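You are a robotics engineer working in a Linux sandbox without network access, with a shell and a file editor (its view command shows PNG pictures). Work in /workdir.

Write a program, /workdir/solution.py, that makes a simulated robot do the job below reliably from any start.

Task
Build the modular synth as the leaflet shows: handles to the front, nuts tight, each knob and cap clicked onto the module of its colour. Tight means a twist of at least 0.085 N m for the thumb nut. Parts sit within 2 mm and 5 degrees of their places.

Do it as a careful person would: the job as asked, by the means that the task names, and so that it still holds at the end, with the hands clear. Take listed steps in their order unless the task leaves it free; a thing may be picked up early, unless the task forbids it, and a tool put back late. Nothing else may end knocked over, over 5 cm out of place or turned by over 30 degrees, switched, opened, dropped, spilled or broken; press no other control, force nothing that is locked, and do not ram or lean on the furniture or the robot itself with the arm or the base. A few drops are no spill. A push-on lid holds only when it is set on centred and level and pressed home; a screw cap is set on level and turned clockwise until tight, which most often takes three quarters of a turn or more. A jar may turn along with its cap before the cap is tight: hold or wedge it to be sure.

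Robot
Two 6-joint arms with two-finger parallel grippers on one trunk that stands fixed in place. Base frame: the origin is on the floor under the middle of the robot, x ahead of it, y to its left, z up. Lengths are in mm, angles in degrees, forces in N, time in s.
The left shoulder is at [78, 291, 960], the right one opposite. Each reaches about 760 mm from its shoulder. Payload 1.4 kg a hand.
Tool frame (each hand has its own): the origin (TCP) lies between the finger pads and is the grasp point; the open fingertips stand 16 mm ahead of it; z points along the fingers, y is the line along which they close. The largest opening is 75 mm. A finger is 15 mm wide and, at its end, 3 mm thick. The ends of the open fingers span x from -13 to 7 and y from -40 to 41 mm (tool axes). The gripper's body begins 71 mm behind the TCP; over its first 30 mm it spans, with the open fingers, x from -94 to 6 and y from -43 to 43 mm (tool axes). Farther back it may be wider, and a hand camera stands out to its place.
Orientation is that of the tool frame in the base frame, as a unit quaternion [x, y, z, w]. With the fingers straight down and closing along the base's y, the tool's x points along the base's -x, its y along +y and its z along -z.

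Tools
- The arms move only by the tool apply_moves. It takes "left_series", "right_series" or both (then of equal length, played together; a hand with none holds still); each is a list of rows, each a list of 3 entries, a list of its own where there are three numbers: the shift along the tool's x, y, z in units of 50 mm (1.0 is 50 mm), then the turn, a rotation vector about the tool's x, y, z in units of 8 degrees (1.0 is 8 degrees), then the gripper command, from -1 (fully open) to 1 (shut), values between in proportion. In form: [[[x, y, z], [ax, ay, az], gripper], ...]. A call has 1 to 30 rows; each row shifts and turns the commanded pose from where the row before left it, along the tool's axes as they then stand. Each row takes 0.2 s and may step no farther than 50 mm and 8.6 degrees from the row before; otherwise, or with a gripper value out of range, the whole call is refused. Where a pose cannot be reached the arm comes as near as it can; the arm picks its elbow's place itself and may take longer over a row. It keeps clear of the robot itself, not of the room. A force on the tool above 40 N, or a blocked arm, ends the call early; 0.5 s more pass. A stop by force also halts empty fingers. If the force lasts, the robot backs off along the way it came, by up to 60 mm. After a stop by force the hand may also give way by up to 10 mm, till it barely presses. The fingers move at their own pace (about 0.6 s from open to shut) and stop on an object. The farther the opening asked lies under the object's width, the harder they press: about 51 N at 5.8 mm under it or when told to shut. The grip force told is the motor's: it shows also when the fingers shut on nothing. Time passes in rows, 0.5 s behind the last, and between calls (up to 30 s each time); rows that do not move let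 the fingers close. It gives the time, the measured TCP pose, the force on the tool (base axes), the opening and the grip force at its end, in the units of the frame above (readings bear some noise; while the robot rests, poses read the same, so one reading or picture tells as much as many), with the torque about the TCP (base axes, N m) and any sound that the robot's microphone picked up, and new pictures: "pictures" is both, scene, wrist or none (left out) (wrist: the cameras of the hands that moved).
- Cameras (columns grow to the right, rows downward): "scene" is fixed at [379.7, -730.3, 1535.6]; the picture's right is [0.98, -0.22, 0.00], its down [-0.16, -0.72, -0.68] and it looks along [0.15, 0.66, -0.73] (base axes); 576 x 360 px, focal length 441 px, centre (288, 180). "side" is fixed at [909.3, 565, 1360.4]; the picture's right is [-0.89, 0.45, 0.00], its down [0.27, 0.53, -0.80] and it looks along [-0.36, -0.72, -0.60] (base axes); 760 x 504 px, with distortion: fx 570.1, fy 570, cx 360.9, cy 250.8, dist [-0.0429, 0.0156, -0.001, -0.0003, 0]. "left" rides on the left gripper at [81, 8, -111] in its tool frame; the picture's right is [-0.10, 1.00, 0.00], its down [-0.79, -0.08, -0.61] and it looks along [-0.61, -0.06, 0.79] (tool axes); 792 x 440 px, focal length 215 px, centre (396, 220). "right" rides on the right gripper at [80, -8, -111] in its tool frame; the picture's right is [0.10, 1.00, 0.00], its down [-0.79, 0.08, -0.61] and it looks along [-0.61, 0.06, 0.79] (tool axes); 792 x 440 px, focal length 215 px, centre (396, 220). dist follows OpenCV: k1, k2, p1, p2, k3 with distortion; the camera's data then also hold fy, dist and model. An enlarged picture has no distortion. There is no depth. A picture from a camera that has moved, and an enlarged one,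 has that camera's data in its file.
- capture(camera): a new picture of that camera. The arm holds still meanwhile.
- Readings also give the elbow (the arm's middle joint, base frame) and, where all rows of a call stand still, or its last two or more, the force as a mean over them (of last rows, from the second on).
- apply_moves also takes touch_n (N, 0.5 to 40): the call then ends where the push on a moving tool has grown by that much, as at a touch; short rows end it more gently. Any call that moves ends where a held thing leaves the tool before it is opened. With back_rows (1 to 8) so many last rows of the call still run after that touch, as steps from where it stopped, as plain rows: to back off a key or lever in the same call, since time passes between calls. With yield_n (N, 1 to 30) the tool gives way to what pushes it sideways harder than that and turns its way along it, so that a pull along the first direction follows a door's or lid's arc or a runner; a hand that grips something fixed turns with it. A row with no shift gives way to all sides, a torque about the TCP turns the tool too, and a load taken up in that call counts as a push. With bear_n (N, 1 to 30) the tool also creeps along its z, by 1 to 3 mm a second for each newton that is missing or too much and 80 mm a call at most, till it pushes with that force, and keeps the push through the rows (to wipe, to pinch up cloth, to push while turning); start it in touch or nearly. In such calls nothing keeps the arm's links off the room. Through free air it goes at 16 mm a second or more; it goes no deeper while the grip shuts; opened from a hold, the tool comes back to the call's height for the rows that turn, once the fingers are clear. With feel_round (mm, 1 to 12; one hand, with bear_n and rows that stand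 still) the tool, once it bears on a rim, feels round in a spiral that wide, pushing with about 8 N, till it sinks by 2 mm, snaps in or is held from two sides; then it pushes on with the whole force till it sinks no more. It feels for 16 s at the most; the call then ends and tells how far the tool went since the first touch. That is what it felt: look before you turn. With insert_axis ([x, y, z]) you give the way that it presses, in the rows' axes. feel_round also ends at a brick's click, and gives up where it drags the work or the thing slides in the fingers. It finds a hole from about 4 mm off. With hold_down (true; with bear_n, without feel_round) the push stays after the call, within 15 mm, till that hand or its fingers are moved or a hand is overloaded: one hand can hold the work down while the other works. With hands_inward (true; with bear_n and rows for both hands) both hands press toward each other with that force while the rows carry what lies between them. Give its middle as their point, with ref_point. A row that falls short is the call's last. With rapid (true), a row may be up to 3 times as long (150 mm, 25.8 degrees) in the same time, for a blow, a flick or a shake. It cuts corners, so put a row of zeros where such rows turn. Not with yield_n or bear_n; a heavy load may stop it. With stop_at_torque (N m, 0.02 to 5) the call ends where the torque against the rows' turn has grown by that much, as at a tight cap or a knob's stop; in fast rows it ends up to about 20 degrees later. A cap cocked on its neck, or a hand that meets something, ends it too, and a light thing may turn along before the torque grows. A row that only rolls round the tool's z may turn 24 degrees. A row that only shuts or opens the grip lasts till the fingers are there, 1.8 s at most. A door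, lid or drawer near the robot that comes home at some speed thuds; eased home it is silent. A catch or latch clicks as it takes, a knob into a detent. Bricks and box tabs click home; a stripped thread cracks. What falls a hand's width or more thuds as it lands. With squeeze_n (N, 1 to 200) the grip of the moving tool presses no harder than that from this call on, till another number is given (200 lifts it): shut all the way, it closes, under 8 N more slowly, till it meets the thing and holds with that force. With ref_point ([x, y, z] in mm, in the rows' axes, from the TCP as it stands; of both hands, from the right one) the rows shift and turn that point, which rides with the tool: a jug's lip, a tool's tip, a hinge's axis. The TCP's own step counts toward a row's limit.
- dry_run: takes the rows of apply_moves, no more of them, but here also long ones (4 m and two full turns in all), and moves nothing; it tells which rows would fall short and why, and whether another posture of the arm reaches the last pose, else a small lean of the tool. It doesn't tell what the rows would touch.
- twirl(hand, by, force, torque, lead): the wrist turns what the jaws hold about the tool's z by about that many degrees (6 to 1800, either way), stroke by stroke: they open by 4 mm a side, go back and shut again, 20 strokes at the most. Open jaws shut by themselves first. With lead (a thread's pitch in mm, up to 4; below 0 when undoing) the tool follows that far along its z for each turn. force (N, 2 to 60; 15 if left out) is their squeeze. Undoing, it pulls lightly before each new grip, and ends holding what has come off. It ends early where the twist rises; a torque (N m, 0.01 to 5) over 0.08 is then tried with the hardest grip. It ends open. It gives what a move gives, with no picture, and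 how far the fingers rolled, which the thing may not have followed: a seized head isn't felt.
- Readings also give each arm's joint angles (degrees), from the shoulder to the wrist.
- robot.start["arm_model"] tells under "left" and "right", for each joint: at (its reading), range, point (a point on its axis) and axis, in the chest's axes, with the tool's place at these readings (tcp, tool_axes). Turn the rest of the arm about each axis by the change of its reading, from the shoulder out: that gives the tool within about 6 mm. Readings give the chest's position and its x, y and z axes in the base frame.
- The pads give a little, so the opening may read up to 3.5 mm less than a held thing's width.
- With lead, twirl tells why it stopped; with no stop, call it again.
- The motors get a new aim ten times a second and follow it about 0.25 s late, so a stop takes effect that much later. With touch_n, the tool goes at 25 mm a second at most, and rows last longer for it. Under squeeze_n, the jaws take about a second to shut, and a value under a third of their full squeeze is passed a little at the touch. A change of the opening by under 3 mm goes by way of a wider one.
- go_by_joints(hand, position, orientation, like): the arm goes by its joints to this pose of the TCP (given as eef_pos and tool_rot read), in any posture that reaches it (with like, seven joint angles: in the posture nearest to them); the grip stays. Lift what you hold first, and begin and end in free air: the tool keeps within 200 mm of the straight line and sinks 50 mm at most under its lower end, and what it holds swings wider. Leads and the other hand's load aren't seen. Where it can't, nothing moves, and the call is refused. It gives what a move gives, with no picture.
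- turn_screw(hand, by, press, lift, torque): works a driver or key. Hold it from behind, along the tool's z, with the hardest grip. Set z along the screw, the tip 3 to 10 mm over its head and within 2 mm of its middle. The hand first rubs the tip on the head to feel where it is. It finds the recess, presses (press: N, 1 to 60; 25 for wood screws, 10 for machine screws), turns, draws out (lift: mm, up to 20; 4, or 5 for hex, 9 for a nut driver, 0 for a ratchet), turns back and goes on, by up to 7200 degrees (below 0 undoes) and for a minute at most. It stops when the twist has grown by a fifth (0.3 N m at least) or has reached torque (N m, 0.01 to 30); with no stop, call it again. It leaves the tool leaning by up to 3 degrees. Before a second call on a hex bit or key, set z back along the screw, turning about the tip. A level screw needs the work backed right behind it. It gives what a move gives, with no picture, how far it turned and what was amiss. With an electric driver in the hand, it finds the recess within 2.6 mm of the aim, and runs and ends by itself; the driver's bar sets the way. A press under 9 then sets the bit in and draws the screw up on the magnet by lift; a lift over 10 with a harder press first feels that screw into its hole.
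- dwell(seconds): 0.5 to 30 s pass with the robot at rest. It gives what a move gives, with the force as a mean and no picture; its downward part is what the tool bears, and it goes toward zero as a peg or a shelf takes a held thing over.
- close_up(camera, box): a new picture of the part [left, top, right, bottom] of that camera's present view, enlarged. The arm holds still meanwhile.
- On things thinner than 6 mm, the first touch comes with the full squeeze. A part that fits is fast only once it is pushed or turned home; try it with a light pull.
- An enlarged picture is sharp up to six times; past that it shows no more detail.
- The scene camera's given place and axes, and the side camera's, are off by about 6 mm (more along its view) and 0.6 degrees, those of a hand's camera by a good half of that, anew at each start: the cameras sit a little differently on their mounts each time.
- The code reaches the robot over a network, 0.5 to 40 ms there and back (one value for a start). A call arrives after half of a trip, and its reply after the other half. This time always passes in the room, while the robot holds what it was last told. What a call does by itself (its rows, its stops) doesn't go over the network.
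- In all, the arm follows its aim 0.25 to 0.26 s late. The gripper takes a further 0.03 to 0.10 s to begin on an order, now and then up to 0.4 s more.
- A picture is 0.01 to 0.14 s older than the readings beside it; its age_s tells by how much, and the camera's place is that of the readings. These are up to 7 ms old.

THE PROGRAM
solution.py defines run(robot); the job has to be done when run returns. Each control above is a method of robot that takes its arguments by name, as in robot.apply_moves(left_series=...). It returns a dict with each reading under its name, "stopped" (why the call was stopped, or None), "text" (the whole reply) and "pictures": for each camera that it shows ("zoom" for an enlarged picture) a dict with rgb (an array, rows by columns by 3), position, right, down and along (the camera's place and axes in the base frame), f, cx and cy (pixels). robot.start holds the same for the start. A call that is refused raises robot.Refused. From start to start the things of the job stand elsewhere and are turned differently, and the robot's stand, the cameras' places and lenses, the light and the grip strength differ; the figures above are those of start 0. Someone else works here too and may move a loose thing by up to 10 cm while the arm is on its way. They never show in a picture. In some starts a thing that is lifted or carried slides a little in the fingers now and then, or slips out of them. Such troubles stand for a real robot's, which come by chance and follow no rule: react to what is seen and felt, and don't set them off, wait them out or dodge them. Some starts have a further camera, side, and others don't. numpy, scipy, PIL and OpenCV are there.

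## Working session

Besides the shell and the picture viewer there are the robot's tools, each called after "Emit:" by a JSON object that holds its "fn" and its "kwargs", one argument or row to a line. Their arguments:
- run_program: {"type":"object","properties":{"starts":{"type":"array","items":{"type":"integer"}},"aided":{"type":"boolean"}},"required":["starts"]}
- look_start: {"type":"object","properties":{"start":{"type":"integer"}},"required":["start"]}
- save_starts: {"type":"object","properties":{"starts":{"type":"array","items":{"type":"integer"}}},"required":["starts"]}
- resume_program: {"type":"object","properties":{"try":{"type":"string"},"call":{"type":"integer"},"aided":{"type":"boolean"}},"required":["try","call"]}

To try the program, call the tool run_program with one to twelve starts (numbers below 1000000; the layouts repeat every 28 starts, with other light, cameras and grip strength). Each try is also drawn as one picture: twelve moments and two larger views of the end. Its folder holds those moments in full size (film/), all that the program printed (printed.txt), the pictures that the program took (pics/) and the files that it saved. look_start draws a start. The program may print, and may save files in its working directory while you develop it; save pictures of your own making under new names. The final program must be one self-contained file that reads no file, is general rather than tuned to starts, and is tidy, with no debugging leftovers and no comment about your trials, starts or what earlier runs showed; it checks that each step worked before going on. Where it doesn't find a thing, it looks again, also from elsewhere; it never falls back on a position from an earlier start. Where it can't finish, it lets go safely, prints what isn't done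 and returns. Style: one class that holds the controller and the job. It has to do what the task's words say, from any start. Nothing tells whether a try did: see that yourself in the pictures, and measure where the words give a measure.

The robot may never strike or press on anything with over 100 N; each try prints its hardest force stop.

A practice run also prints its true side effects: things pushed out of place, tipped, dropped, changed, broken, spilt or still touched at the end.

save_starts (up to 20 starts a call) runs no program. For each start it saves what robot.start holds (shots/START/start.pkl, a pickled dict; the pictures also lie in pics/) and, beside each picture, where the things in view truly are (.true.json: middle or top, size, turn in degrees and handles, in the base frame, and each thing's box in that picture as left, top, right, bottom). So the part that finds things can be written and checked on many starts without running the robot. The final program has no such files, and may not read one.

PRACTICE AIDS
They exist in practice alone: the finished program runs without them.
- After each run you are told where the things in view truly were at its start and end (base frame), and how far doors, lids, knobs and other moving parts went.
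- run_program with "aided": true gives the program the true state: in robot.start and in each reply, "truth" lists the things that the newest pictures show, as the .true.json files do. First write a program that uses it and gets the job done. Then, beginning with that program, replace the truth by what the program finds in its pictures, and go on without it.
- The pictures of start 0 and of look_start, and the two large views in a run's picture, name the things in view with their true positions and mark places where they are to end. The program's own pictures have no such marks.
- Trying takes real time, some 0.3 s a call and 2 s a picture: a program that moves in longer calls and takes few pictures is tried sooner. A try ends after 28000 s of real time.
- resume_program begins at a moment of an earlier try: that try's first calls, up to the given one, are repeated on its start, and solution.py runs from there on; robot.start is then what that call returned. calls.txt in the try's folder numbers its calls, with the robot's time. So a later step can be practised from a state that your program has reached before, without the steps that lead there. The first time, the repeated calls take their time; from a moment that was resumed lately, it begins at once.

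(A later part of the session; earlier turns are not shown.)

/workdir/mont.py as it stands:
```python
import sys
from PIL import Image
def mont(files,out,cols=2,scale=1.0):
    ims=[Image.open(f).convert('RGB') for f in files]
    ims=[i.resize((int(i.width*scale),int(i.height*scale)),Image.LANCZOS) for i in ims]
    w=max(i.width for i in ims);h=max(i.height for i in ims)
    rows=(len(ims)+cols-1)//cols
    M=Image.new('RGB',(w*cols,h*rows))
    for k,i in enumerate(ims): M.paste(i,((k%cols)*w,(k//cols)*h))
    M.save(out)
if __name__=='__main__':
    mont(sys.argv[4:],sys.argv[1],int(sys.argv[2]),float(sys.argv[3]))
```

Emit:
{"fn": "run_program", "kwargs": {
  "starts": [0]
}}

```text
start 0: the program ran to its end; ended at 50 s after 73 calls; force stops 0; side effects: none; picture: runs/003_start0/film.png
truly, at the start (base frame, mm): synth case middle [627.0, -70.0, 770.0], turned -96.0 degrees; power board middle [467.0, -39.0, 747.0], turned 113.0 degrees; oscillator module middle [572.0, 205.0, 763.0], turned -90.0 degrees; filter module middle [642.0, -333.0, 763.0], turned -86.0 degrees; envelope module middle [633.0, 130.0, 763.0], turned -85.0 degrees; mixer module middle [653.0, -254.0, 763.0], turned -94.0 degrees; thumb nut middle [535.0, -284.0, 747.0], turned -139.0 degrees; thumb nut middle [505.0, 266.0, 747.0], turned -160.0 degrees; thumb nut middle [414.0, 101.0, 747.0], turned -101.0 degrees; thumb nut middle [485.0, 151.0, 747.0], turned 93.0 degrees; knob middle [417.0, -201.0, 748.0], turned -65.0 degrees; knob middle [608.0, -402.0, 748.0], turned -103.0 degrees; knob middle [460.0, -306.0, 748.0], turned -117.0 degrees; knob middle [434.0, 179.0, 748.0], turned -80.0 degrees; knob middle [491.0, 110.0, 748.0], turned -62.0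 degrees; knob middle [499.0, -284.0, 748.0], turned -94.0 degrees
truly, at the end (base frame, mm): synth case middle [627.0, -70.0, 770.0], turned -96.0 degrees; power board middle [467.0, -39.0, 747.0], turned 113.0 degrees; oscillator module middle [572.0, 205.0, 763.0], turned -90.0 degrees; filter module middle [642.0, -333.0, 763.0], turned -86.0 degrees; envelope module middle [633.0, 130.0, 763.0], turned -85.0 degrees; mixer module middle [653.0, -254.0, 763.0], turned -94.0 degrees; thumb nut middle [535.0, -284.0, 747.0], turned -139.0 degrees; thumb nut middle [505.0, 266.0, 747.0], turned -160.0 degrees; thumb nut middle [414.0, 101.0, 747.0], turned -101.0 degrees; thumb nut middle [485.0, 151.0, 747.0], turned 93.0 degrees; knob middle [417.0, -201.0, 748.0], turned -65.0 degrees; knob middle [608.0, -402.0, 748.0], turned -103.0 degrees; knob middle [460.0, -306.0, 748.0], turned -117.0 degrees; knob middle [434.0, 179.0, 748.0], turned -80.0 degrees; knob middle [491.0, 110.0, 748.0], turned -62.0 degrees; knob middle [499.0, -284.0, 748.0], turned -94.0 degrees
ne
s2 -1 0.34 44.4 [457.9, 150.5, 906.9] [-0.46 -0.34 -1.03] F [-4.0, 1.9, -1.7] q [18.6, 46.8, 0.0, 55.5, 77.2, 89.6, 17.6] 75.0 None
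s2 -1 0.36 45.1 [458.8, 150.0, 909.3] [-0.69 -0.57 -1.03] F [0.8, -0.4, 0.5] q [18.6, 46.8, 0.0, 54.8, 77.6, 89.6, 17.6] 75.0 None
s2 -1 0.40 46.0 [458.0, 151.0, 909.6] [-0.46 -0.34 -1.03] F [-4.1, 1.5, -2.6] q [18.6, 46.8, 0.0, 54.8, 77.8, 89.6, 17.6] 75.0 None
s2 -1 0.51 46.7 [457.8, 150.4, 911.6] [-0.57 -0.34 -1.03] F [-0.4, 0.2, -1.1] q [18.7, 46.8, 0.0, 54.4, 78.2, 89.6, 17.6] 75.0 None
s2 -1 0.33 47.4 [458.0, 151.1, 912.7] [-0.46 -0.34 -1.03] F [-3.7, 0.8, -2.4] q [18.6, 46.8, 0.0, 54.2, 78.5, 89.6, 17.6] 75.0 None
s2 -1 0.33 48.1 [458.0, 150.5, 915.4] [-0.57 -0.46 -1.03] F [-5.5, 1.4, -1.3] q [18.6, 46.8, 0.0, 53.6, 79.0, 89.6, 17.6] 75.0 None
taken dict_keys(['stopped', 'text', 'taken', 'pictures']) 0.6304700374603271
shut 0.52 49.3 [458.7, 150.3, 916.4] [-0.57 -0.46 -1.03] F [2.5, -0.5, 1.2] q [18.6, 47.0, 0.0, 52.9, 79.4, 89.6, 17.7] 0.2 None
6.00 times; it has an f, cx and cy of its own dict_keys(['stopped', 'text', '6.00 times; it has an f, cx and cy of its own', 'pictures']) 0.6406617164611816
3.00 times; it has an f, cx and cy of its own dict_keys(['stopped', 'text', '3.00 times; it has an f, cx and cy of its own', 'pictures'])
half 0.39 50.3 [458.9, 150.7, 916.6] [-0.57 -0.46 -0.92] F [-8.6, 1.8, -2.2] q [18.6, 47.0, 0.0, 52.8, 79.5, 89.6, 17.7] 18.9 None
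3.00 times; it has an f, cx and cy of its own dict_keys(['stopped', 'text', '3.00 times; it has an f, cx and cy of its own', 'pictures'])
{'stopped': None, 'text': 'left hand would fall short: row 1 (row 1: joint 4 at its end (1 is at the shoulder); short by 475.0 mm and 0.0 degrees; no clear posture reaches the last pose from here)', 'left hand would fall short': 'row 1 (row 1: joint 4 at its end (1 is at the shoulder); short by 475.0 mm and 0.0 degrees; no clear posture reaches the last pose from here)', 'pictures': {}}
{'stopped': None, 'text': 'left hand would fall short: row 1 (row 1: joint 4 at its end (1 is at the shoulder); short by 25.0 mm and 0.0 degrees; no clear posture reaches the last pose from here; it does with the tool turned by [-15.0, 0.0, 0.0] degrees about the base axes)', 'left hand would fall short': 'row 1 (row 1: joint 4 at its end (1 is at the shoulder); short by 25.0 mm and 0.0 degrees; no clear posture reaches the last pose from here; it does with the tool turned by [-15.0, 0.0, 0.0] degrees about the base axes)', 'pictures': {}}
```

```bash
cd /workdir; cut -c1-260 runs/002_start0/printed.txt | head -90; ls runs/002_start0/pics; cd runs/002_start0/pics; python3 /workdir/mont.py /workdir/tmp/a.png 2 1 00[1-4]*.png
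```

```text
cut: runs/002_start0/printed.txt: No such file or directory
ls: cannot access 'runs/002_start0/pics': No such file or directory
bash: cd: runs/002_start0/pics: No such file or directory
Traceback (most recent call last):
  File "/workdir/mont.py", line 12, in <module>
    mont(sys.argv[4:],sys.argv[1],int(sys.argv[2]),float(sys.argv[3]))
    ~~~~^^^^^^^^^^^^^^^^^^^^^^^^^^^^^^^^^^^^^^^^^^^^^^^^^^^^^^^^^^^^^^
  File "/workdir/mont.py", line 4, in mont
    ims=[Image.open(f).convert('RGB') for f in files]
         ~~~~~~~~~~^^^
FileNotFoundError: [Errno 2] No such file or directory: '00[1-4]*.png'
```

```bash
cd /workdir; cut -c1-200 runs/003_start0/printed.txt | head -82; ls runs/003_start0/pics; cd runs/003_start0/pics; python3 /workdir/mont.py /workdir/tmp/a.png 2 1 $(ls *.png | grep -v ^000)
```

```text
start 0.0 [297.2, 152.6, 974.8] [-0.57 -0.11 -0.57] F [-0.7, 0.8, -0.9] q [27.5, 9.6, 0.0, 95.3, 74.7, 89.5, 26.9] 75.0 None
zero 0.40 0.8 [297.2, 152.4, 974.9] [-0.57 -0.11 -0.57] F [-1.5, 0.8, -0.7] q [27.5, 9.6, 0.0, 95.3, 74.7, 89.5, 26.9] 75.0 None
clock: 0.8
left_eef_pos: [297.2, 152.4, 974.9]
left_tool_rot: [0.005, 1.0, -0.005, 0.001]
left_contact_force: [-1.5, 0.8, -0.7]
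left_mean force: [-0.29, 0.62, -0.29]
left_torque: [0.0, 0.01, 0.0]
left_grip_width: 75.0
left_gripper_force: 0.0
left_joint angles: [27.5, 9.6, 0.0, 95.3, 74.7, 89.5, 26.9]
left_elbow: [117.0, 267.2, 1219.4]
right_eef_pos: [265.0, -459.9, 974.8]
right_tool_rot: [0.006, 1.0, -0.004, -0.001]
right_contact_force: [-0.1, -0.4, 0.8]
right_mean force: [0.05, -0.36, 0.11]
right_torque: [0.01, 0.0, -0.02]
right_grip_width: 74.9
right_gripper_force: 0.1
right_joint angles: [-32.5, 5.0, 0.0, 100.6, 74.2, 90.5, -31.9]
right_elbow: [95.8, -321.6, 1223.9]
left joints allow a turn about the tool's z of: [150.0, -90.0]
chest position: [0.0, -0.3, 959.9]
chest axes: [[1.0, 0.0, 0.0], [0.0, 1.0, 0.0], [0.0, 0.0, 1.0]]
dict_keys(['stopped', 'text', 'clock', 'left_eef_pos', 'left_tool_rot', 'left_contact_force', 'left_mean force', 'left_torque', 'left_grip_width', 'left_gripper_force', 'left_joint angles', 'left_elbo
zero 0.31 1.5 [297.2, 152.4, 974.9] [-0.57 -0.11 -0.57] F [0.0, 0.5, 0.6] q [27.5, 9.6, 0.0, 95.3, 74.7, 89.5, 26.9] 75.0 None
fwd 0.75 2.9 [459.5, 150.4, 916.9] [-0.8  -1.26  0.11] F [-7.0, 1.8, -1.4] q [18.5, 46.1, 0.0, 54.3, 78.2, 89.6, 18.6] 75.0 None
zero 0.36 3.6 [457.0, 151.0, 916.6] [-0.57 -0.46  0.  ] F [-7.6, 1.1, -2.2] q [18.5, 46.3, 0.0, 54.1, 78.9, 89.6, 18.5] 75.0 None
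zero 0.35 4.4 [457.0, 151.0, 916.6] [-0.57 -0.57  0.  ] F [-8.2, 2.7, -2.1] q [18.5, 46.3, 0.0, 54.1, 78.9, 89.6, 18.5] 75.0 None
s0 +1 0.43 5.1 [456.1, 151.0, 915.8] [-0.46 -0.46 -0.11] F [0.5, -0.5, 1.2] q [18.6, 46.2, 0.0, 54.4, 78.9, 89.6, 18.5] 75.0 None
s0 +1 0.50 5.8 [454.9, 150.8, 915.2] [-0.34 -0.11 -0.23] F [6.0, -2.6, 1.8] q [18.7, 46.2, 0.0, 54.6, 78.9, 89.6, 18.5] 75.0 None
s0 +1 0.35 6.5 [453.5, 151.2, 914.2] [-0.34  0.11 -0.23] F [7.7, -2.3, 0.8] q [18.7, 46.2, 0.0, 55.0, 78.9, 89.6, 18.5] 75.0 None
s0 +1 0.42 7.3 [449.7, 151.8, 914.3] [-0.23  0.46 -0.23] F [8.2, -2.5, 0.2] q [18.7, 45.4, 0.0, 56.4, 78.6, 89.6, 18.5] 75.0 None
s0 +1 0.48 8.0 [448.8, 152.0, 913.1] [-0.23  0.46 -0.34] F [8.4, -2.6, 0.6] q [18.8, 45.0, 0.0, 57.3, 78.0, 89.6, 18.5] 75.0 None
s0 +1 0.37 8.7 [447.5, 152.0, 913.3] [-0.34  0.34 -0.34] F [7.9, -2.3, 0.7] q [18.8, 44.6, 0.0, 58.0, 77.7, 89.6, 18.5] 75.0 None
s0 +1 0.35 9.4 [445.8, 151.6, 913.1] [-0.23  0.46 -0.34] F [8.5, -3.0, 1.1] q [19.0, 44.2, 0.0, 58.7, 77.5, 89.6, 18.5] 75.0 None
s0 +1 0.39 10.2 [444.0, 151.0, 913.4] [-0.23  0.46 -0.46] F [8.2, -1.5, 0.8] q [19.1, 43.8, 0.0, 59.3, 77.2, 89.6, 18.6] 75.0 None
s0 +1 0.50 10.9 [442.9, 151.4, 913.7] [-0.23  0.34 -0.46] F [7.9, -2.6, 0.3] q [19.1, 43.3, 0.0, 60.0, 77.0, 89.6, 18.6] 75.0 None
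s0 +1 0.35 11.6 [441.4, 151.8, 913.7] [-0.23  0.46 -0.46] F [8.1, -2.5, 0.3] q [19.1, 43.0, 0.0, 60.7, 76.7, 89.6, 18.6] 75.0 None
s0 -1 0.34 12.3 [441.6, 151.8, 913.5] [-0.23  0.34 -0.46] F [-1.0, 0.3, -2.2] q [19.1, 43.0, 0.0, 60.7, 76.6, 89.6, 18.6] 75.0 None
s0 -1 0.32 13.1 [445.9, 150.6, 916.7] [-0.57 -0.46 -0.46] F [-8.6, 2.7, -0.8] q [19.1, 43.1, 0.0, 59.6, 76.7, 89.6, 18.6] 75.0 None
s0 -1 0.37 13.8 [448.0, 150.1, 916.4] [-0.57 -0.57 -0.46] F [-7.1, 1.7, -1.3] q [19.0, 43.5, 0.0, 58.9, 76.8, 89.6, 18.6] 75.0 None
s0 -1 0.41 14.5 [449.5, 150.2, 916.7] [-0.57 -0.69 -0.34] F [-7.8, 2.7, -1.7] q [18.9, 43.9, 0.0, 58.3, 77.0, 89.6, 18.5] 75.0 None
s0 -1 0.48 15.2 [450.3, 149.8, 916.6] [-0.57 -0.57 -0.34] F [-8.6, 3.5, -2.5] q [19.0, 44.3, 0.0, 57.5, 77.4, 89.6, 18.5] 75.0 None
s0 -1 0.66 16.0 [451.9, 149.9, 916.5] [-0.57 -0.57 -0.34] F [-7.2, 3.5, -0.8] q [18.9, 44.7, 0.0, 56.9, 77.7, 89.6, 18.5] 75.0 None
s0 -1 0.41 16.7 [453.1, 149.5, 916.6] [-0.57 -0.57 -0.34] F [-7.9, 2.2, -0.9] q [18.9, 45.0, 0.0, 56.3, 77.9, 89.6, 18.5] 75.0 None
s0 -1 0.49 17.4 [455.2, 149.3, 916.9] [-0.57 -0.69 -0.34] F [-8.9, 1.7, -2.1] q [18.8, 45.7, 0.0, 55.1, 78.3, 89.6, 18.5] 75.0 None
s0 -1 0.46 18.1 [456.5, 149.7, 916.5] [-0.57 -0.57 -0.23] F [-7.6, 3.2, -1.6] q [18.7, 46.2, 0.0, 54.3, 78.8, 89.6, 18.5] 75.0 None
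s0 -1 0.37 18.9 [457.5, 150.1, 916.7] [-0.57 -0.57 -0.23] F [-8.8, 2.2, -1.6] q [18.6, 46.5, 0.0, 53.7, 79.1, 89.6, 18.5] 75.0 None
s1 +1 0.33 19.6 [457.6, 150.5, 916.7] [-0.57 -0.57 -0.11] F [-6.8, 0.8, -1.1] q [18.6, 46.5, 0.0, 53.7, 79.1, 89.6, 18.5] 75.0 None
s1 +1 0.36 20.3 [458.1, 152.0, 916.7] [-0.57 -0.57 -0.11] F [-6.3, 1.1, -2.3] q [18.4, 46.5, 0.0, 53.7, 79.1, 89.6, 18.3] 75.0 None
s1 +1 0.57 21.0 [457.3, 153.5, 915.6] [-0.46 -0.34 -0.11] F [3.6, -1.0, 1.4] q [18.2, 46.5, 0.0, 54.1, 79.1, 89.6, 18.1] 75.0 None
s1 +1 0.42 21.8 [457.8, 155.3, 915.6] [-0.46 -0.34 -0.11] F [-3.8, 1.1, -1.6] q [18.0, 46.5, 0.0, 54.1, 79.1, 89.6, 17.9] 75.0 None
s1 +1 0.52 22.5 [457.2, 157.0, 914.6] [-0.46  0.   -0.11] F [5.5, -3.0, 1.5] q [17.8, 46.4, 0.0, 54.4, 79.1, 89.6, 17.7] 75.0 None
s1 +1 0.46 23.2 [457.2, 158.7, 914.1] [-0.46  0.11 -0.11] F [6.3, -2.4, 0.1] q [17.6, 46.4, 0.0, 54.5, 79.1, 89.6, 17.5] 75.0 None
s1 +1 0.51 23.9 [456.2, 160.7, 913.1] [-0.34  0.34 -0.11] F [8.5, -3.8, 0.7] q [17.4, 46.4, 0.0, 54.9, 79.0, 89.6, 17.4] 75.0 None
s1 +1 0.51 24.6 [455.8, 161.9, 913.2] [-0.23  0.46 -0.11] F [4.1, -2.4, -0.4] q [17.3, 46.2, 0.0, 55.2, 79.0, 89.6, 17.2] 75.0 None
s1 +1 0.42 25.4 [455.3, 164.2, 912.8] [-0.23  0.46  0.  ] F [7.9, -3.7, 0.7] q [17.0, 46.0, 0.0, 55.7, 78.8, 89.6, 17.0] 75.0 None
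s1 +1 0.50 26.1 [456.1, 164.7, 913.4] [-0.34  0.34  0.  ] F [0.0, -0.2, -1.1] q [16.9, 46.0, 0.0, 55.6, 78.7, 89.6, 16.9] 75.0 None
s1 -1 0.33 26.8 [456.9, 163.8, 913.8] [-0.34  0.23 -0.11] F [-2.7, 0.3, -2.2] q [17.0, 46.0, 0.0, 55.4, 78.7, 89.6, 16.9] 75.0 None
s1 -1 0.34 27.6 [456.4, 162.5, 914.0] [-0.23  0.23 -0.34] F [2.7, -1.2, 0.1] q [17.2, 46.0, 0.0, 55.4, 78.7, 89.6, 16.9] 75.0 None
s1 -1 0.35 28.3 [457.7, 161.5, 915.2] [-0.34 -0.23 -0.46] F [-5.2, 2.9, -2.4] q [17.3, 46.0, 0.0, 55.0, 78.7, 89.6, 16.9] 75.0 None
s1 -1 0.36 29.0 [457.5, 160.5, 915.3] [-0.34 -0.23 -0.46] F [-3.2, 1.1, -0.9] q [17.5, 46.0, 0.0, 55.0, 78.7, 89.6, 16.9] 75.0 None
s1 -1 0.34 29.7 [457.0, 158.7, 915.2] [-0.34 -0.23 -0.69] F [-4.4, 1.6, -2.0] q [17.7, 46.0, 0.0, 55.0, 78.7, 89.6, 17.0] 75.0 None
s1 -1 0.34 30.4 [458.3, 157.3, 916.2] [-0.57 -0.46 -0.8 ] F [-7.9, 2.5, -1.5] q [17.8, 46.1, 0.0, 54.5, 78.7, 89.6, 17.0] 75.0 None
s1 -1 0.48 31.2 [457.6, 155.6, 916.5] [-0.57 -0.46 -1.03] F [-8.1, 3.7, -2.3] q [18.1, 46.1, 0.0, 54.5, 78.7, 89.6, 17.1] 75.0 None
s1 -1 0.31 31.9 [458.3, 154.1, 916.2] [-0.57 -0.57 -1.03] F [-8.1, 2.6, -2.4] q [18.2, 46.4, 0.0, 54.0, 78.9, 89.6, 17.2] 75.0 None
s1 -1 0.39 32.6 [458.1, 153.0, 916.0] [-0.57 -0.57 -1.03] F [-7.8, 3.2, -2.2] q [18.4, 46.4, 0.0, 54.0, 78.9, 89.6, 17.3] 75.0 None
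s1 -1 0.38 33.3 [458.6, 151.2, 916.1] [-0.57 -0.57 -1.03] F [-8.7, 3.9, -1.7] q [18.5, 46.7, 0.0, 53.4, 79.1, 89.6, 17.5] 75.0 None
s2 +1 0.31 34.1 [458.5, 150.8, 916.0] [-0.57 -0.57 -1.03] F [-3.3, 2.0, 0.5] q [18.6, 46.8, 0.0, 53.4, 79.1, 89.6, 17.5] 75.0 None
s2 +1 0.31 34.8 [458.0, 150.9, 915.1] [-0.46 -0.46 -1.03] F [-0.8, 0.5, 1.3] q [18.6, 46.8, 0.0, 53.6, 79.0, 89.6, 17.6] 75.0 None
s2 +1 0.32 35.5 [456.8, 151.5, 913.1] [-0.46 -0.11 -1.03] F [-0.2, 0.4, 1.3] q [18.6, 46.8, 0.0, 54.0, 78.9, 89.6, 17.6] 75.0 None
s2 +1 0.51 36.2 [456.5, 151.4, 911.8] [-0.46  0.   -1.03] F [1.3, 0.0, 1.3] q [18.6, 46.8, 0.0, 54.3, 78.7, 89.6, 17.6] 75.0 None
s2 +1 0.32 37.0 [456.1, 151.8, 908.9] [-0.34  0.11 -1.03] F [3.5, -0.9, 0.9] q [18.6, 46.8, 0.0, 55.1, 78.1, 89.6, 17.6] 75.0 None
s2 +1 0.37 37.7 [456.2, 151.6, 907.5] [-0.34  0.   -1.03] F [3.1, -1.6, 2.0] q [18.6, 46.8, 0.0, 55.4, 77.8, 89.6, 17.6] 75.0 None
s2 +1 0.32 38.4 [456.0, 151.1, 905.7] [-0.34  0.11 -1.03] F [2.8, -0.9, 2.1] q [18.7, 46.8, 0.0, 55.8, 77.4, 89.6, 17.6] 75.0 None
s2 +1 0.43 39.2 [456.5, 151.1, 905.0] [-0.34  0.   -1.03] F [1.1, -0.5, 1.7] q [18.6, 46.9, 0.0, 55.8, 77.2, 89.6, 17.6] 75.0 None
s2 +1 0.31 40.0 [455.8, 151.3, 902.5] [-0.34  0.23 -1.03] F [3.9, -1.7, 1.7] q [18.6, 46.8, 0.0, 56.4, 76.8, 89.6, 17.6] 75.0 None
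s2 +1 0.39 40.8 [455.9, 151.2, 900.5] [-0.34  0.23 -1.03] F [3.6, -1.2, 0.6] q [18.6, 46.8, 0.0, 57.0, 76.3, 89.6, 17.6] 75.0 None
s2 -1 0.50 41.5 [457.9, 150.8, 902.1] [-0.46 -0.34 -1.03] F [-5.2, 2.7, -1.5] q [18.6, 46.8, 0.0, 56.4, 76.3, 89.6, 17.6] 75.0 None
s2 -1 0.33 42.2 [458.3, 150.3, 903.2] [-0.57 -0.34 -1.03] F [-5.4, 2.5, -1.5] q [18.6, 46.8, 0.0, 56.2, 76.4, 89.6, 17.6] 75.0 None
s2 -1 0.33 43.0 [458.5, 151.0, 904.8] [-0.57 -0.46 -0.92] F [-5.5, 2.1, -1.5] q [18.5, 46.8, 0.0, 55.8, 76.7, 89.6, 17.6] 75.0 None
000_left.json
000_left.png
000_right.json
000_right.png
000_scene.json
000_scene.png
000_side.json
000_side.png
075_left.json
075_left.png
077_zoom.json
077_zoom.png
078_zoom.json
078_zoom.png
080_zoom.json
080_zoom.png
```

View /workdir/tmp/a.png

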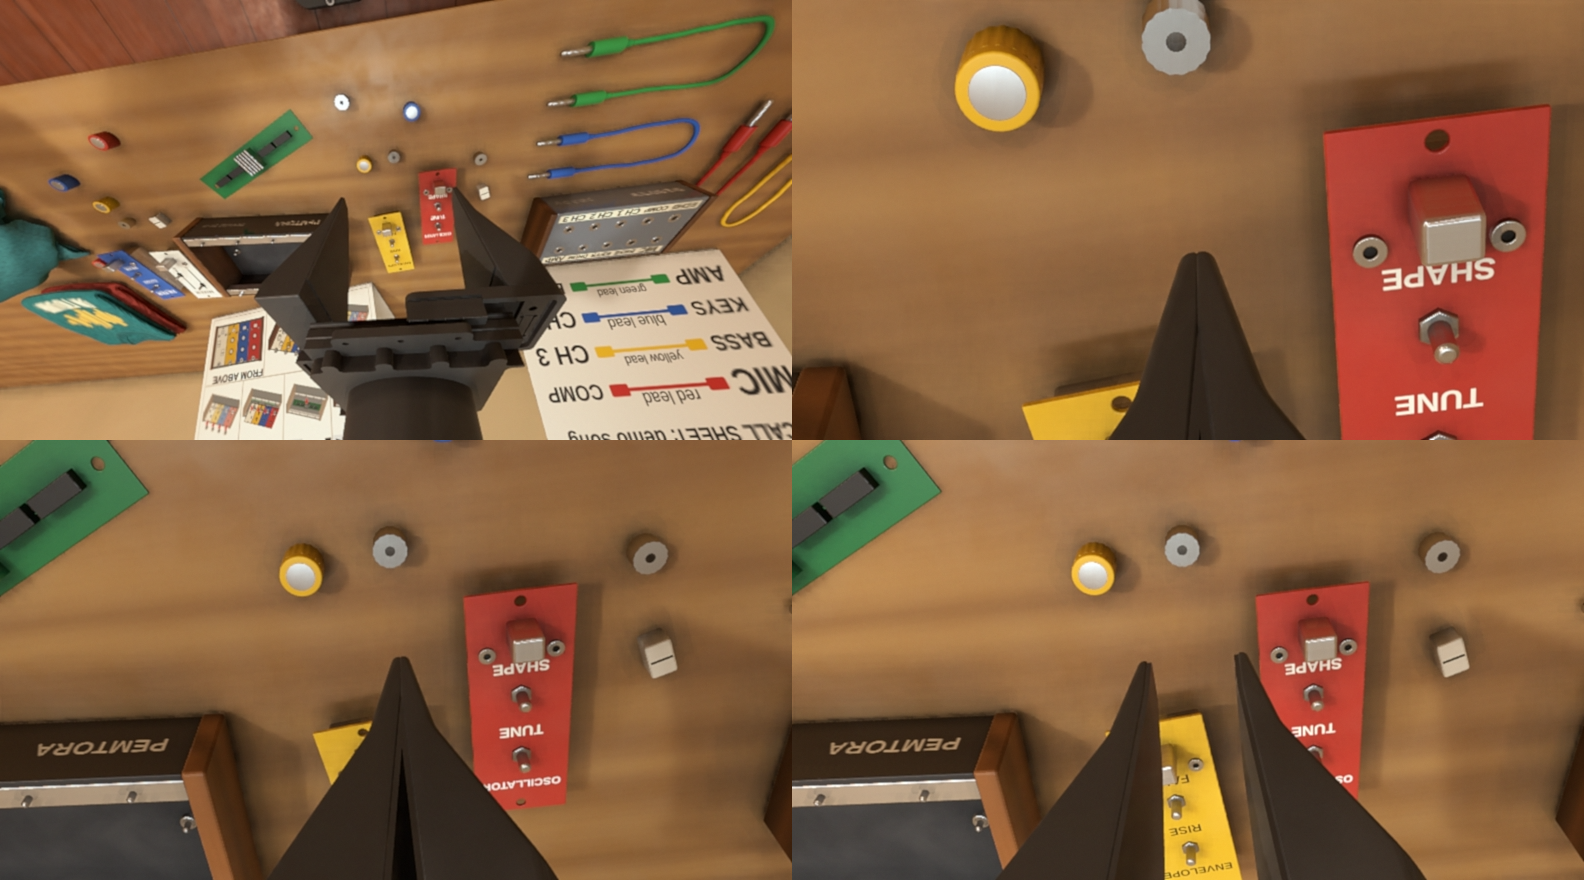

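```bash
cd /workdir; mkdir -p src; cat > tmp/k.py <<'E'
import pickle,json,numpy as np,cv2
from scipy.spatial.transform import Rotation as Rot
np.set_printoptions(precision=1,suppress=True,linewidth=200)
d=pickle.load(open('shots/0/start.pkl','rb'))
m=d['arm_model']['left']
def fk(q,pts=False):
    T=np.eye(4); P=[]
    for i in range(7):
        if i==2: continue
        R=Rot.from_rotvec(np.array(m['axis'][i])*np.radians(q[i]-m['at'][i])).as_matrix()
        p=np.array(m['point'][i]); A=np.eye(4);A[:3,:3]=R;A[:3,3]=p-R@p
        P.append((T[:3,:3]@p+T[:3,3],T[:3,:3]@m['axis'][i]))
        T=T@A
    E=np.eye(4);E[:3,:3]=np.array(m['tool_axes']).T;E[:3,3]=m['tcp']
    return (T@E,P) if pts else T@E
for h in ('left','right'):
    m=d['arm_model'][h]
    T,P=fk([0,0,0,90,90,90,0],True)
    np.set_printoptions(precision=3)
    print(T); [print(p) for p in P]
# top views
ims=[]
for s in range(14):
    d=pickle.load(open(f'shots/{s}/start.pkl','rb'))
    c=min((d['pictures'][k] for k in ('scene','side')),key=lambda p:p['along'][2])
    X,Y=np.meshgrid(np.arange(950,150,-2.5),np.arange(600,-600,-2.5),indexing='ij')
    P=np.stack([X,Y,X*0+740],-1)-c['position']
    z=P@c['along'];u=P@c['right']/z;v=P@c['down']/z
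    if 'dist' in c:
        r2=u*u+v*v;k=1+c['dist'][0]*r2+c['dist'][1]*r2*r2;u*=k;v*=k
    im=cv2.remap(c['rgb'],(u*c['f']+c['cx']).astype('f'),(v*c['f']+c['cy']).astype('f'),1)
    for y in (300,-300):
        for r in (480,600,700): cv2.circle(im,(int((600-y)/2.5),int((950-60)/2.5)),int(r/2.5),(0,255,255),1)
    cv2.putText(im,str(s),(5,20),0,0.7,(255,255,255),2)
    ims.append(im)
M=np.vstack([np.hstack([ims[j] for j in r]) for r in ((0,1,2),(4,5,6),(7,8,9))])
cv2.imwrite('tmp/a.png',M[...,::-1])
E
python3 tmp/k.py
```

```text
[[ -1.     -0.     -0.    280.981]
 [ -0.      1.     -0.    300.056]
 [  0.      0.     -1.     83.674]
 [  0.      0.      0.      1.   ]]
(array([ 60. , 300. , -40.9]), array([ 0.,  0., -1.]))
(array([ 79.994, 299.931,   0.   ]), array([-0.,  1.,  0.]))
(array([ 80.027, 299.945, 263.987]), array([-0.,  1.,  0.]))
(array([325.056, 299.989, 323.978]), array([-0.,  1.,  0.]))
(array([364.538, 300.074, 250.008]), array([ 1.,  0., -0.]))
(array([324.986, 300.06 , 214.675]), array([0., 0., 1.]))
[[  -1.       0.      -0.     280.984]
 [   0.       1.       0.    -299.962]
 [   0.       0.      -1.      83.703]
 [   0.       0.       0.       1.   ]]
(array([  60. , -300. ,  -40.9]), array([0., 0., 1.]))
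(array([  80.002, -299.937,   -0.   ]), array([0., 1., 0.]))
(array([  80.063, -299.994,  264.018]), array([ 0.,  1., -0.]))
(array([ 325.073, -299.955,  323.971]), array([ 0.,  1., -0.]))
(array([ 364.567, -299.99 ,  249.932]), array([-1.,  0.,  0.]))
(array([ 324.991, -299.943,  214.67 ]), array([-0.,  0., -1.]))
```

View /workdir/tmp/a.png

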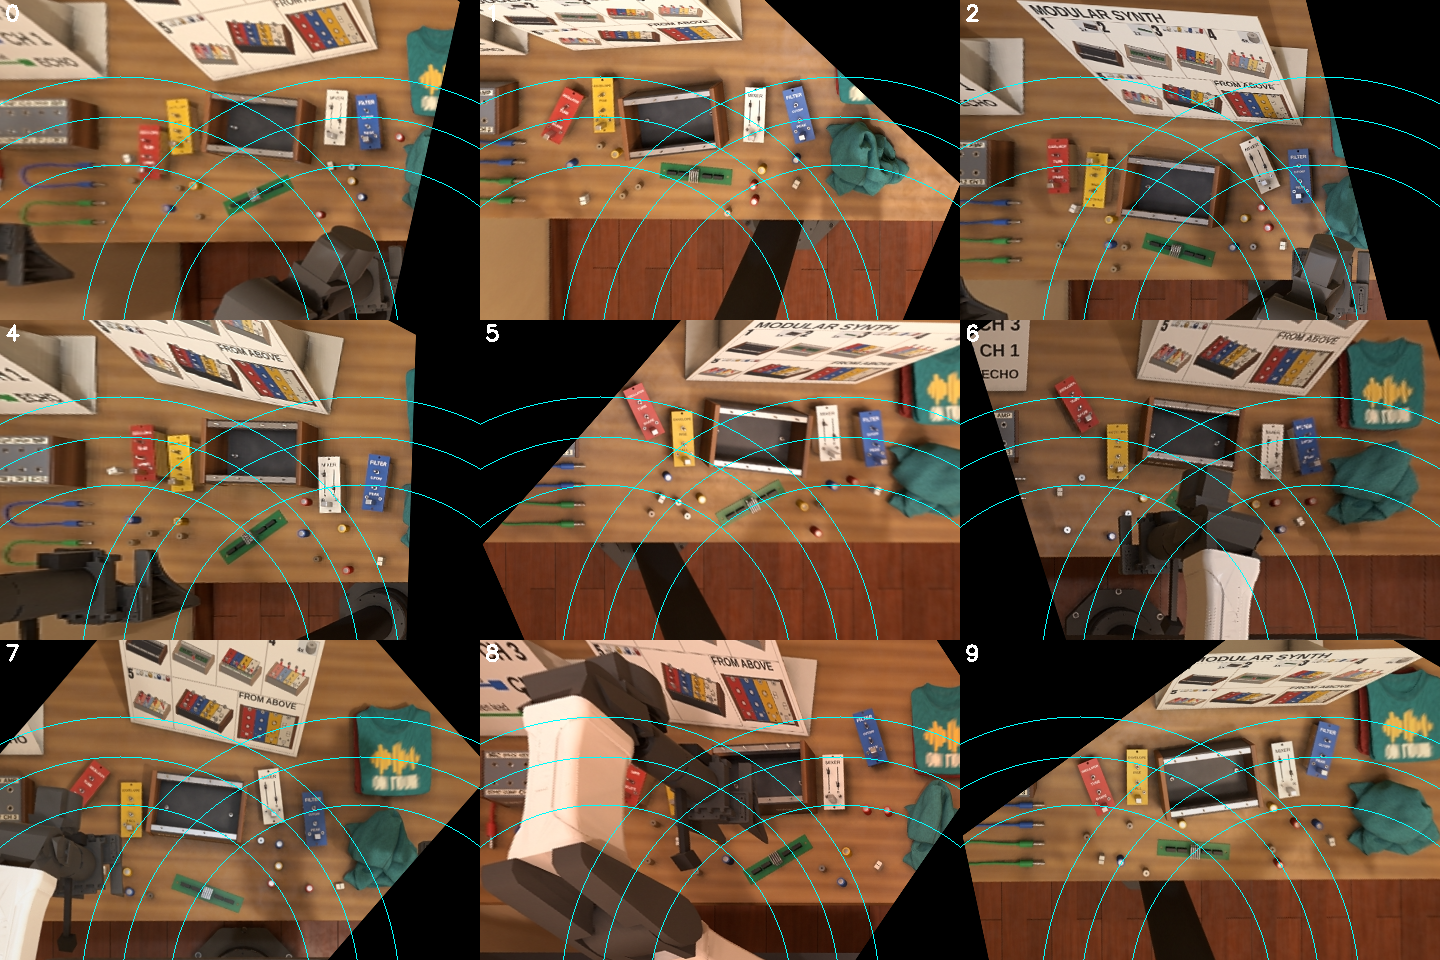

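```bash
cd /workdir; df -h . | tail -1
cat > src/base0.py <<'E'
import numpy as np, cv2, pickle, time
from scipy.spatial.transform import Rotation as Rot
np.set_printoptions(precision=2,suppress=True,linewidth=200)
def rot(v): return Rot.from_rotvec(v,degrees=True).as_matrix()
def rotvec(R): return Rot.from_matrix(R).as_rotvec(degrees=True)
def frame(p,R=np.eye(3)):
    T=np.eye(4);T[:3,:3]=R;T[:3,3]=p;return T
inv=np.linalg.inv
def tool(p,az=0,lean=0):
    return frame(p,rot([0,0,az])@rot([0,180-lean,0]))
class B:
    def __init__(s,robot):
        s.robot=robot;s.r=robot.start;s.grip={'left':-1,'right':-1};s.log=[]
    def pose(s,h): return frame(s.r[h+'_eef_pos'],Rot.from_quat(s.r[h+'_tool_rot']).as_matrix())
    def rows(s,h,T,n):
        A=s.pose(h);w=rotvec(A[:3,:3].T@T[:3,:3])/n;d=(T[:3,3]-A[:3,3])/n
        return [[((A[:3,:3]@rot(w*i)).T@d/50).tolist(),(w/8).tolist(),s.grip[h]] for i in range(n)]
    def move(s,goals,step=30,still=0,**k):
        n=1
        for h,T in goals.items():
            D=inv(s.pose(h))@T
            n=max(n,int(np.ceil(max(np.linalg.norm(D[:3,3])/step,np.linalg.norm(rotvec(D[:3,:3]))/7))))
        n=min(n,30-still)
        s.r=s.robot.apply_moves(**{h+'_series':s.rows(h,T,n)+[[[0,0,0],[0,0,0],s.grip[h]]]*still for h,T in goals.items()},**k)
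        for h in goals: s.show(h)
    def show(s,h):
        r=s.r;print(h,r['clock'],r[h+'_eef_pos'],'F',r[h+'_contact_force'],r[h+'_torque'],'q',r[h+'_joint angles'],r[h+'_grip_width'],r[h+'_gripper_force'],r['stopped'])
    def jaws(s,ws,**k):
        for h,w in ws.items(): s.grip[h]=1-2*w/75
        s.r=s.robot.apply_moves(**{h+'_series':[[[0,0,0],[0,0,0],s.grip[h]]]*2 for h in ws},**k)
    def shot(s,h,tag,P=None,zoom=1,uv=None):
        if zoom==1: p=s.robot.capture(camera=h)['pictures'][h]
        else:
            c=s.robot.start['pictures'][h]
            C=frame(c['position'],np.array([c['right'],c['down'],c['along']]).T)
            if h in s.grip:
                st=s.robot.start
                C=s.pose(h)@inv(frame(st[h+'_eef_pos'],Rot.from_quat(st[h+'_tool_rot']).as_matrix()))@C
            H,W=c['rgb'].shape[:2]
            if uv is None:
                q=inv(C)@np.r_[P,1];uv=q[:2]/q[2]*c['f']+[c['cx'],c['cy']]
            half=np.array([W,H])/2/zoom;uv=np.clip(uv,half,np.array([W,H])-half)
            p=s.robot.close_up(camera=h,box=np.r_[uv-half,uv+half].tolist())['pictures']['zoom']
        s.log.append(dict(cam=h,tag=tag,r={k:v for k,v in s.r.items() if k!='pictures'},**p))
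    def save(s): pickle.dump(s.log,open('log.pkl','wb'))
E
cat src/base0.py - > solution.py <<'E'
def run(robot):
    b=B(robot)
    try: go(b)
    finally: b.save()
def go(b):
    for h in ('left','right'):
        b.shot(h,'tips',zoom=5,uv=[396,200])
    for c in ('scene','side'):
        for t,P in dict(case=[475,42,770],red=[535,327,770],white=[537,-162,770],board=[326,52,745]).items(): b.shot(c,t,P,3 if t=='case' else 5)
    b.jaws({'left':0,'right':0})
    for h in ('left','right'):
        b.shot(h,'tips0',zoom=6,uv=[396,200])
    def look(h,p,az,lean,items):
        T=tool(p,az,lean); b.move({h:T}); b.move({h:T},still=2)
        for t,P,z in items: b.shot(h,t,P,z)
    case=[475,42,775]
    look('left',[400,200,900],0,10,[('all',0,1),('case',case,2),('red',[535,327,770],5),('board',[326,52,745],2)])
    look('left',[560,280,850],0,22,[('red',[535,327,770],2.6),('yellow',[500,237,770],2.5)])
    look('left',[520,360,850],-20,15,[('red',[535,327,770],3),('yellow',[500,237,770],3)])
    look('left',[540,290,850],-80,10,[('red',[535,327,770],3.5),('case',case,3)])
    look('left',[470,40,860],-80,15,[('case',case,1.5),('case',[475,130,775],2.5),('board',[326,52,745],2)])
    look('left',[440,60,860],-10,8,[('case',case,2),('board',[326,52,745],2)])
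    look('left',[340,80,860],-10,8,[('case',case,3),('board',[326,52,745],3)])
    look('left',[330,300,930],0,15,[])
    look('right',[400,-200,900],0,10,[('all',0,1),('case',case,2),('white',[537,-162,770],5)])
    look('right',[560,-210,850],0,24,[('white',[537,-162,770],2.6),('blue',[510,-260,770],2.5)])
    look('right',[540,-120,850],80,12,[('white',[537,-162,770],3.5),('case',case,3)])
    look('right',[470,20,860],70,22,[('case',case,1.5),('board',[326,52,745],2)])
    look('right',[330,-300,930],0,15,[])
E
```

```text
/dev/vda        252G  1.5G   80G   2% /
```

Emit:
{"fn": "run_program", "kwargs": {
  "starts": [2],
  "aided": true
}}

```text
start 2: the program ran to its end; ended at 46 s after 65 calls; force stops 0; side effects: none; picture: runs/004_start2/film.png
truly, at the start (base frame, mm): synth case middle [475.0, 42.0, 770.0], turned -97.0 degrees; power board middle [326.0, 52.0, 747.0], turned -106.0 degrees; oscillator module middle [535.0, 327.0, 763.0], turned -88.0 degrees; filter module middle [510.0, -260.0, 763.0], turned -86.0 degrees; envelope module middle [500.0, 237.0, 763.0], turned 86.0 degrees; mixer module middle [537.0, -162.0, 763.0], turned -66.0 degrees; thumb nut middle [336.0, -140.0, 747.0], turned 125.0 degrees; thumb nut middle [339.0, 340.0, 747.0], turned 122.0 degrees; thumb nut middle [334.0, 178.0, 747.0], turned 95.0 degrees; thumb nut middle [280.0, 204.0, 747.0], turned 122.0 degrees; knob middle [383.0, -176.0, 748.0], turned -108.0 degrees; knob middle [433.0, -161.0, 748.0], turned -62.0 degrees; knob middle [334.0, -90.0, 748.0], turned -74.0 degrees; knob middle [340.0, 216.0, 748.0], turned 128.0 degrees; knob middle [403.0, 214.0, 748.0], turned -110.0 degrees; knob middle [406.0, -119.0, 748.0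], turned -69.0 degrees
truly, at the end (base frame, mm): synth case middle [475.0, 42.0, 770.0], turned -97.0 degrees; power board middle [326.0, 52.0, 747.0], turned -106.0 degrees; oscillator module middle [535.0, 327.0, 763.0], turned -88.0 degrees; filter module middle [510.0, -260.0, 763.0], turned -86.0 degrees; envelope module middle [500.0, 237.0, 763.0], turned 86.0 degrees; mixer module middle [537.0, -162.0, 763.0], turned -66.0 degrees; thumb nut middle [336.0, -140.0, 747.0], turned 125.0 degrees; thumb nut middle [339.0, 340.0, 747.0], turned 122.0 degrees; thumb nut middle [334.0, 178.0, 747.0], turned 95.0 degrees; thumb nut middle [280.0, 204.0, 747.0], turned 122.0 degrees; knob middle [383.0, -176.0, 748.0], turned -108.0 degrees; knob middle [433.0, -161.0, 748.0], turned -62.0 degrees; knob middle [334.0, -90.0, 748.0], turned -74.0 degrees; knob middle [340.0, 216.0, 748.0], turned 128.0 degrees; knob middle [403.0, 214.0, 748.0], turned -110.0 degrees; knob middle [406.0, -119.0, 748.0], turned -69.0 degrees
.9 None
left 14.5 [539.5, 288.6, 849.5] F [-9.0, 0.3, -0.3] [0.0, -0.03, 0.04] q [3.0, 52.8, 0.0, 56.6, 68.9, 80.1, -77.8] 0.0 40.4 None
left 17.0 [466.0, 41.8, 859.7] F [-7.0, 4.6, -0.5] [0.03, 0.01, -0.02] q [32.5, 48.9, 0.0, 61.5, 60.0, 78.9, -47.7] 0.0 41.1 None
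left 18.2 [468.5, 40.5, 860.2] F [-6.8, 4.9, -0.6] [0.06, 0.06, -0.05] q [32.4, 49.3, 0.0, 60.7, 59.9, 78.9, -46.6] 0.0 40.1 None
left 21.1 [441.9, 57.7, 856.2] F [5.6, -4.9, -0.2] [-0.08, 0.0, -0.03] q [31.2, 46.4, 0.0, 66.8, 58.8, 92.0, 20.0] 0.0 40.5 None
left 22.2 [440.5, 59.3, 859.7] F [4.2, -2.6, -2.5] [-0.06, -0.02, -0.06] q [31.3, 46.2, 0.0, 66.4, 60.1, 93.0, 21.9] 0.0 41.1 None
left 23.7 [337.1, 82.1, 860.7] F [3.8, -2.5, -0.4] [-0.02, 0.04, -0.05] q [36.7, 25.3, 0.0, 100.3, 48.5, 93.6, 26.5] 0.0 40.3 None
left 24.8 [341.2, 79.3, 860.2] F [4.5, -3.4, -1.0] [0.02, 0.08, -0.02] q [36.7, 24.8, 0.0, 101.1, 46.5, 93.8, 26.8] 0.0 41.1 None
left 27.1 [330.4, 299.2, 929.6] F [3.6, 0.1, 1.3] [0.02, -0.06, 0.04] q [0.3, -4.7, 0.0, 120.0, 48.4, 90.7, 1.9] 0.0 40.4 None
left 28.2 [327.8, 299.9, 930.4] F [-4.0, -0.6, -2.7] [0.05, -0.04, 0.06] q [0.0, -4.1, 0.0, 119.2, 50.0, 89.8, -0.5] 0.0 40.2 None
right 30.4 [396.3, -198.5, 899.6] F [-3.4, -0.4, -1.4] [0.01, 0.07, 0.07] q [15.8, 20.2, 0.0, 98.2, 52.5, 91.7, 14.3] 0.0 45.0 None
right 31.5 [401.1, -199.5, 899.6] F [-4.6, -2.2, -1.3] [0.02, 0.09, 0.05] q [15.8, 20.4, 0.0, 97.8, 52.0, 93.0, 16.3] 0.0 45.4 None
right 33.5 [557.3, -213.2, 853.8] F [-6.6, -1.8, 1.3] [0.05, 0.09, -0.03] q [10.5, 44.1, 0.0, 72.9, 39.7, 94.5, 10.6] 0.0 45.3 None
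right 34.6 [561.6, -211.2, 850.0] F [-5.7, -1.4, -0.1] [0.04, 0.05, -0.03] q [10.7, 45.0, 0.0, 72.4, 38.8, 94.6, 9.8] 0.0 45.1 None
right 37.6 [547.8, -120.0, 850.9] F [-9.4, -3.8, -0.3] [-0.06, -0.04, -0.08] q [21.2, 64.3, 0.0, 34.5, 73.1, 80.6, -56.9] 0.0 45.3 None
right 38.8 [536.9, -121.3, 846.8] F [-1.0, -1.4, -1.6] [-0.03, -0.05, -0.04] q [21.5, 64.1, 0.0, 35.9, 74.8, 80.2, -58.9] 0.0 45.7 None
right 41.0 [465.1, 17.3, 859.0] F [7.7, 5.0, -0.1] [-0.02, -0.03, 0.04] q [36.6, 51.1, 0.0, 58.4, 52.8, 77.3, -32.8] 0.0 45.1 None
right 42.2 [471.0, 21.8, 865.2] F [-8.1, -4.7, -1.1] [0.02, 0.01, 0.07] q [36.6, 51.4, 0.0, 56.8, 52.6, 77.4, -31.4] 0.0 45.3 None
right 45.2 [329.4, -296.2, 929.4] F [3.0, -0.1, 0.6] [0.08, -0.06, 0.07] q [0.7, -4.6, 0.0, 119.9, 48.8, 90.0, 0.7] 0.0 44.9 None
right 46.4 [327.2, -300.1, 929.4] F [-3.6, -0.1, -1.9] [0.09, -0.02, 0.0] q [-0.1, -3.9, 0.0, 119.1, 50.2, 90.1, 0.7] 0.0 45.0 None
```

```bash
cd /workdir; cat > lv.py <<'E'
import sys,pickle,cv2,numpy as np
def sheet(ims,cols,scale,out='/workdir/tmp/a.png'):
    ims=[cv2.resize(i,None,fx=scale,fy=scale,interpolation=cv2.INTER_AREA if scale<1 else cv2.INTER_CUBIC) for i in ims]
    h=max(i.shape[0] for i in ims);w=max(i.shape[1] for i in ims)
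    M=np.zeros((h*((len(ims)+cols-1)//cols),w*cols,3),np.uint8)
    for k,i in enumerate(ims): M[k//cols*h:k//cols*h+i.shape[0],k%cols*w:k%cols*w+i.shape[1]]=i
    cv2.imwrite(out,M[...,::-1])
def label(im,t,s=0.8):
    im=np.ascontiguousarray(im).copy();cv2.putText(im,t,(5,25),0,s,(0,0,0),5);cv2.putText(im,t,(5,25),0,s,(255,255,0),2);return im
if __name__=='__main__':
    L=pickle.load(open(sys.argv[1]+'/log.pkl','rb'))
    idx=[int(a) for a in sys.argv[4:]] or range(len(L))
    sheet([label(L[i]['rgb'],f"{i} {L[i]['cam']} {L[i]['tag']}") for i in idx],int(sys.argv[2]),float(sys.argv[3]))
E
python3 lv.py runs/004_start2 6 0.4
```

```text
(no output)
```

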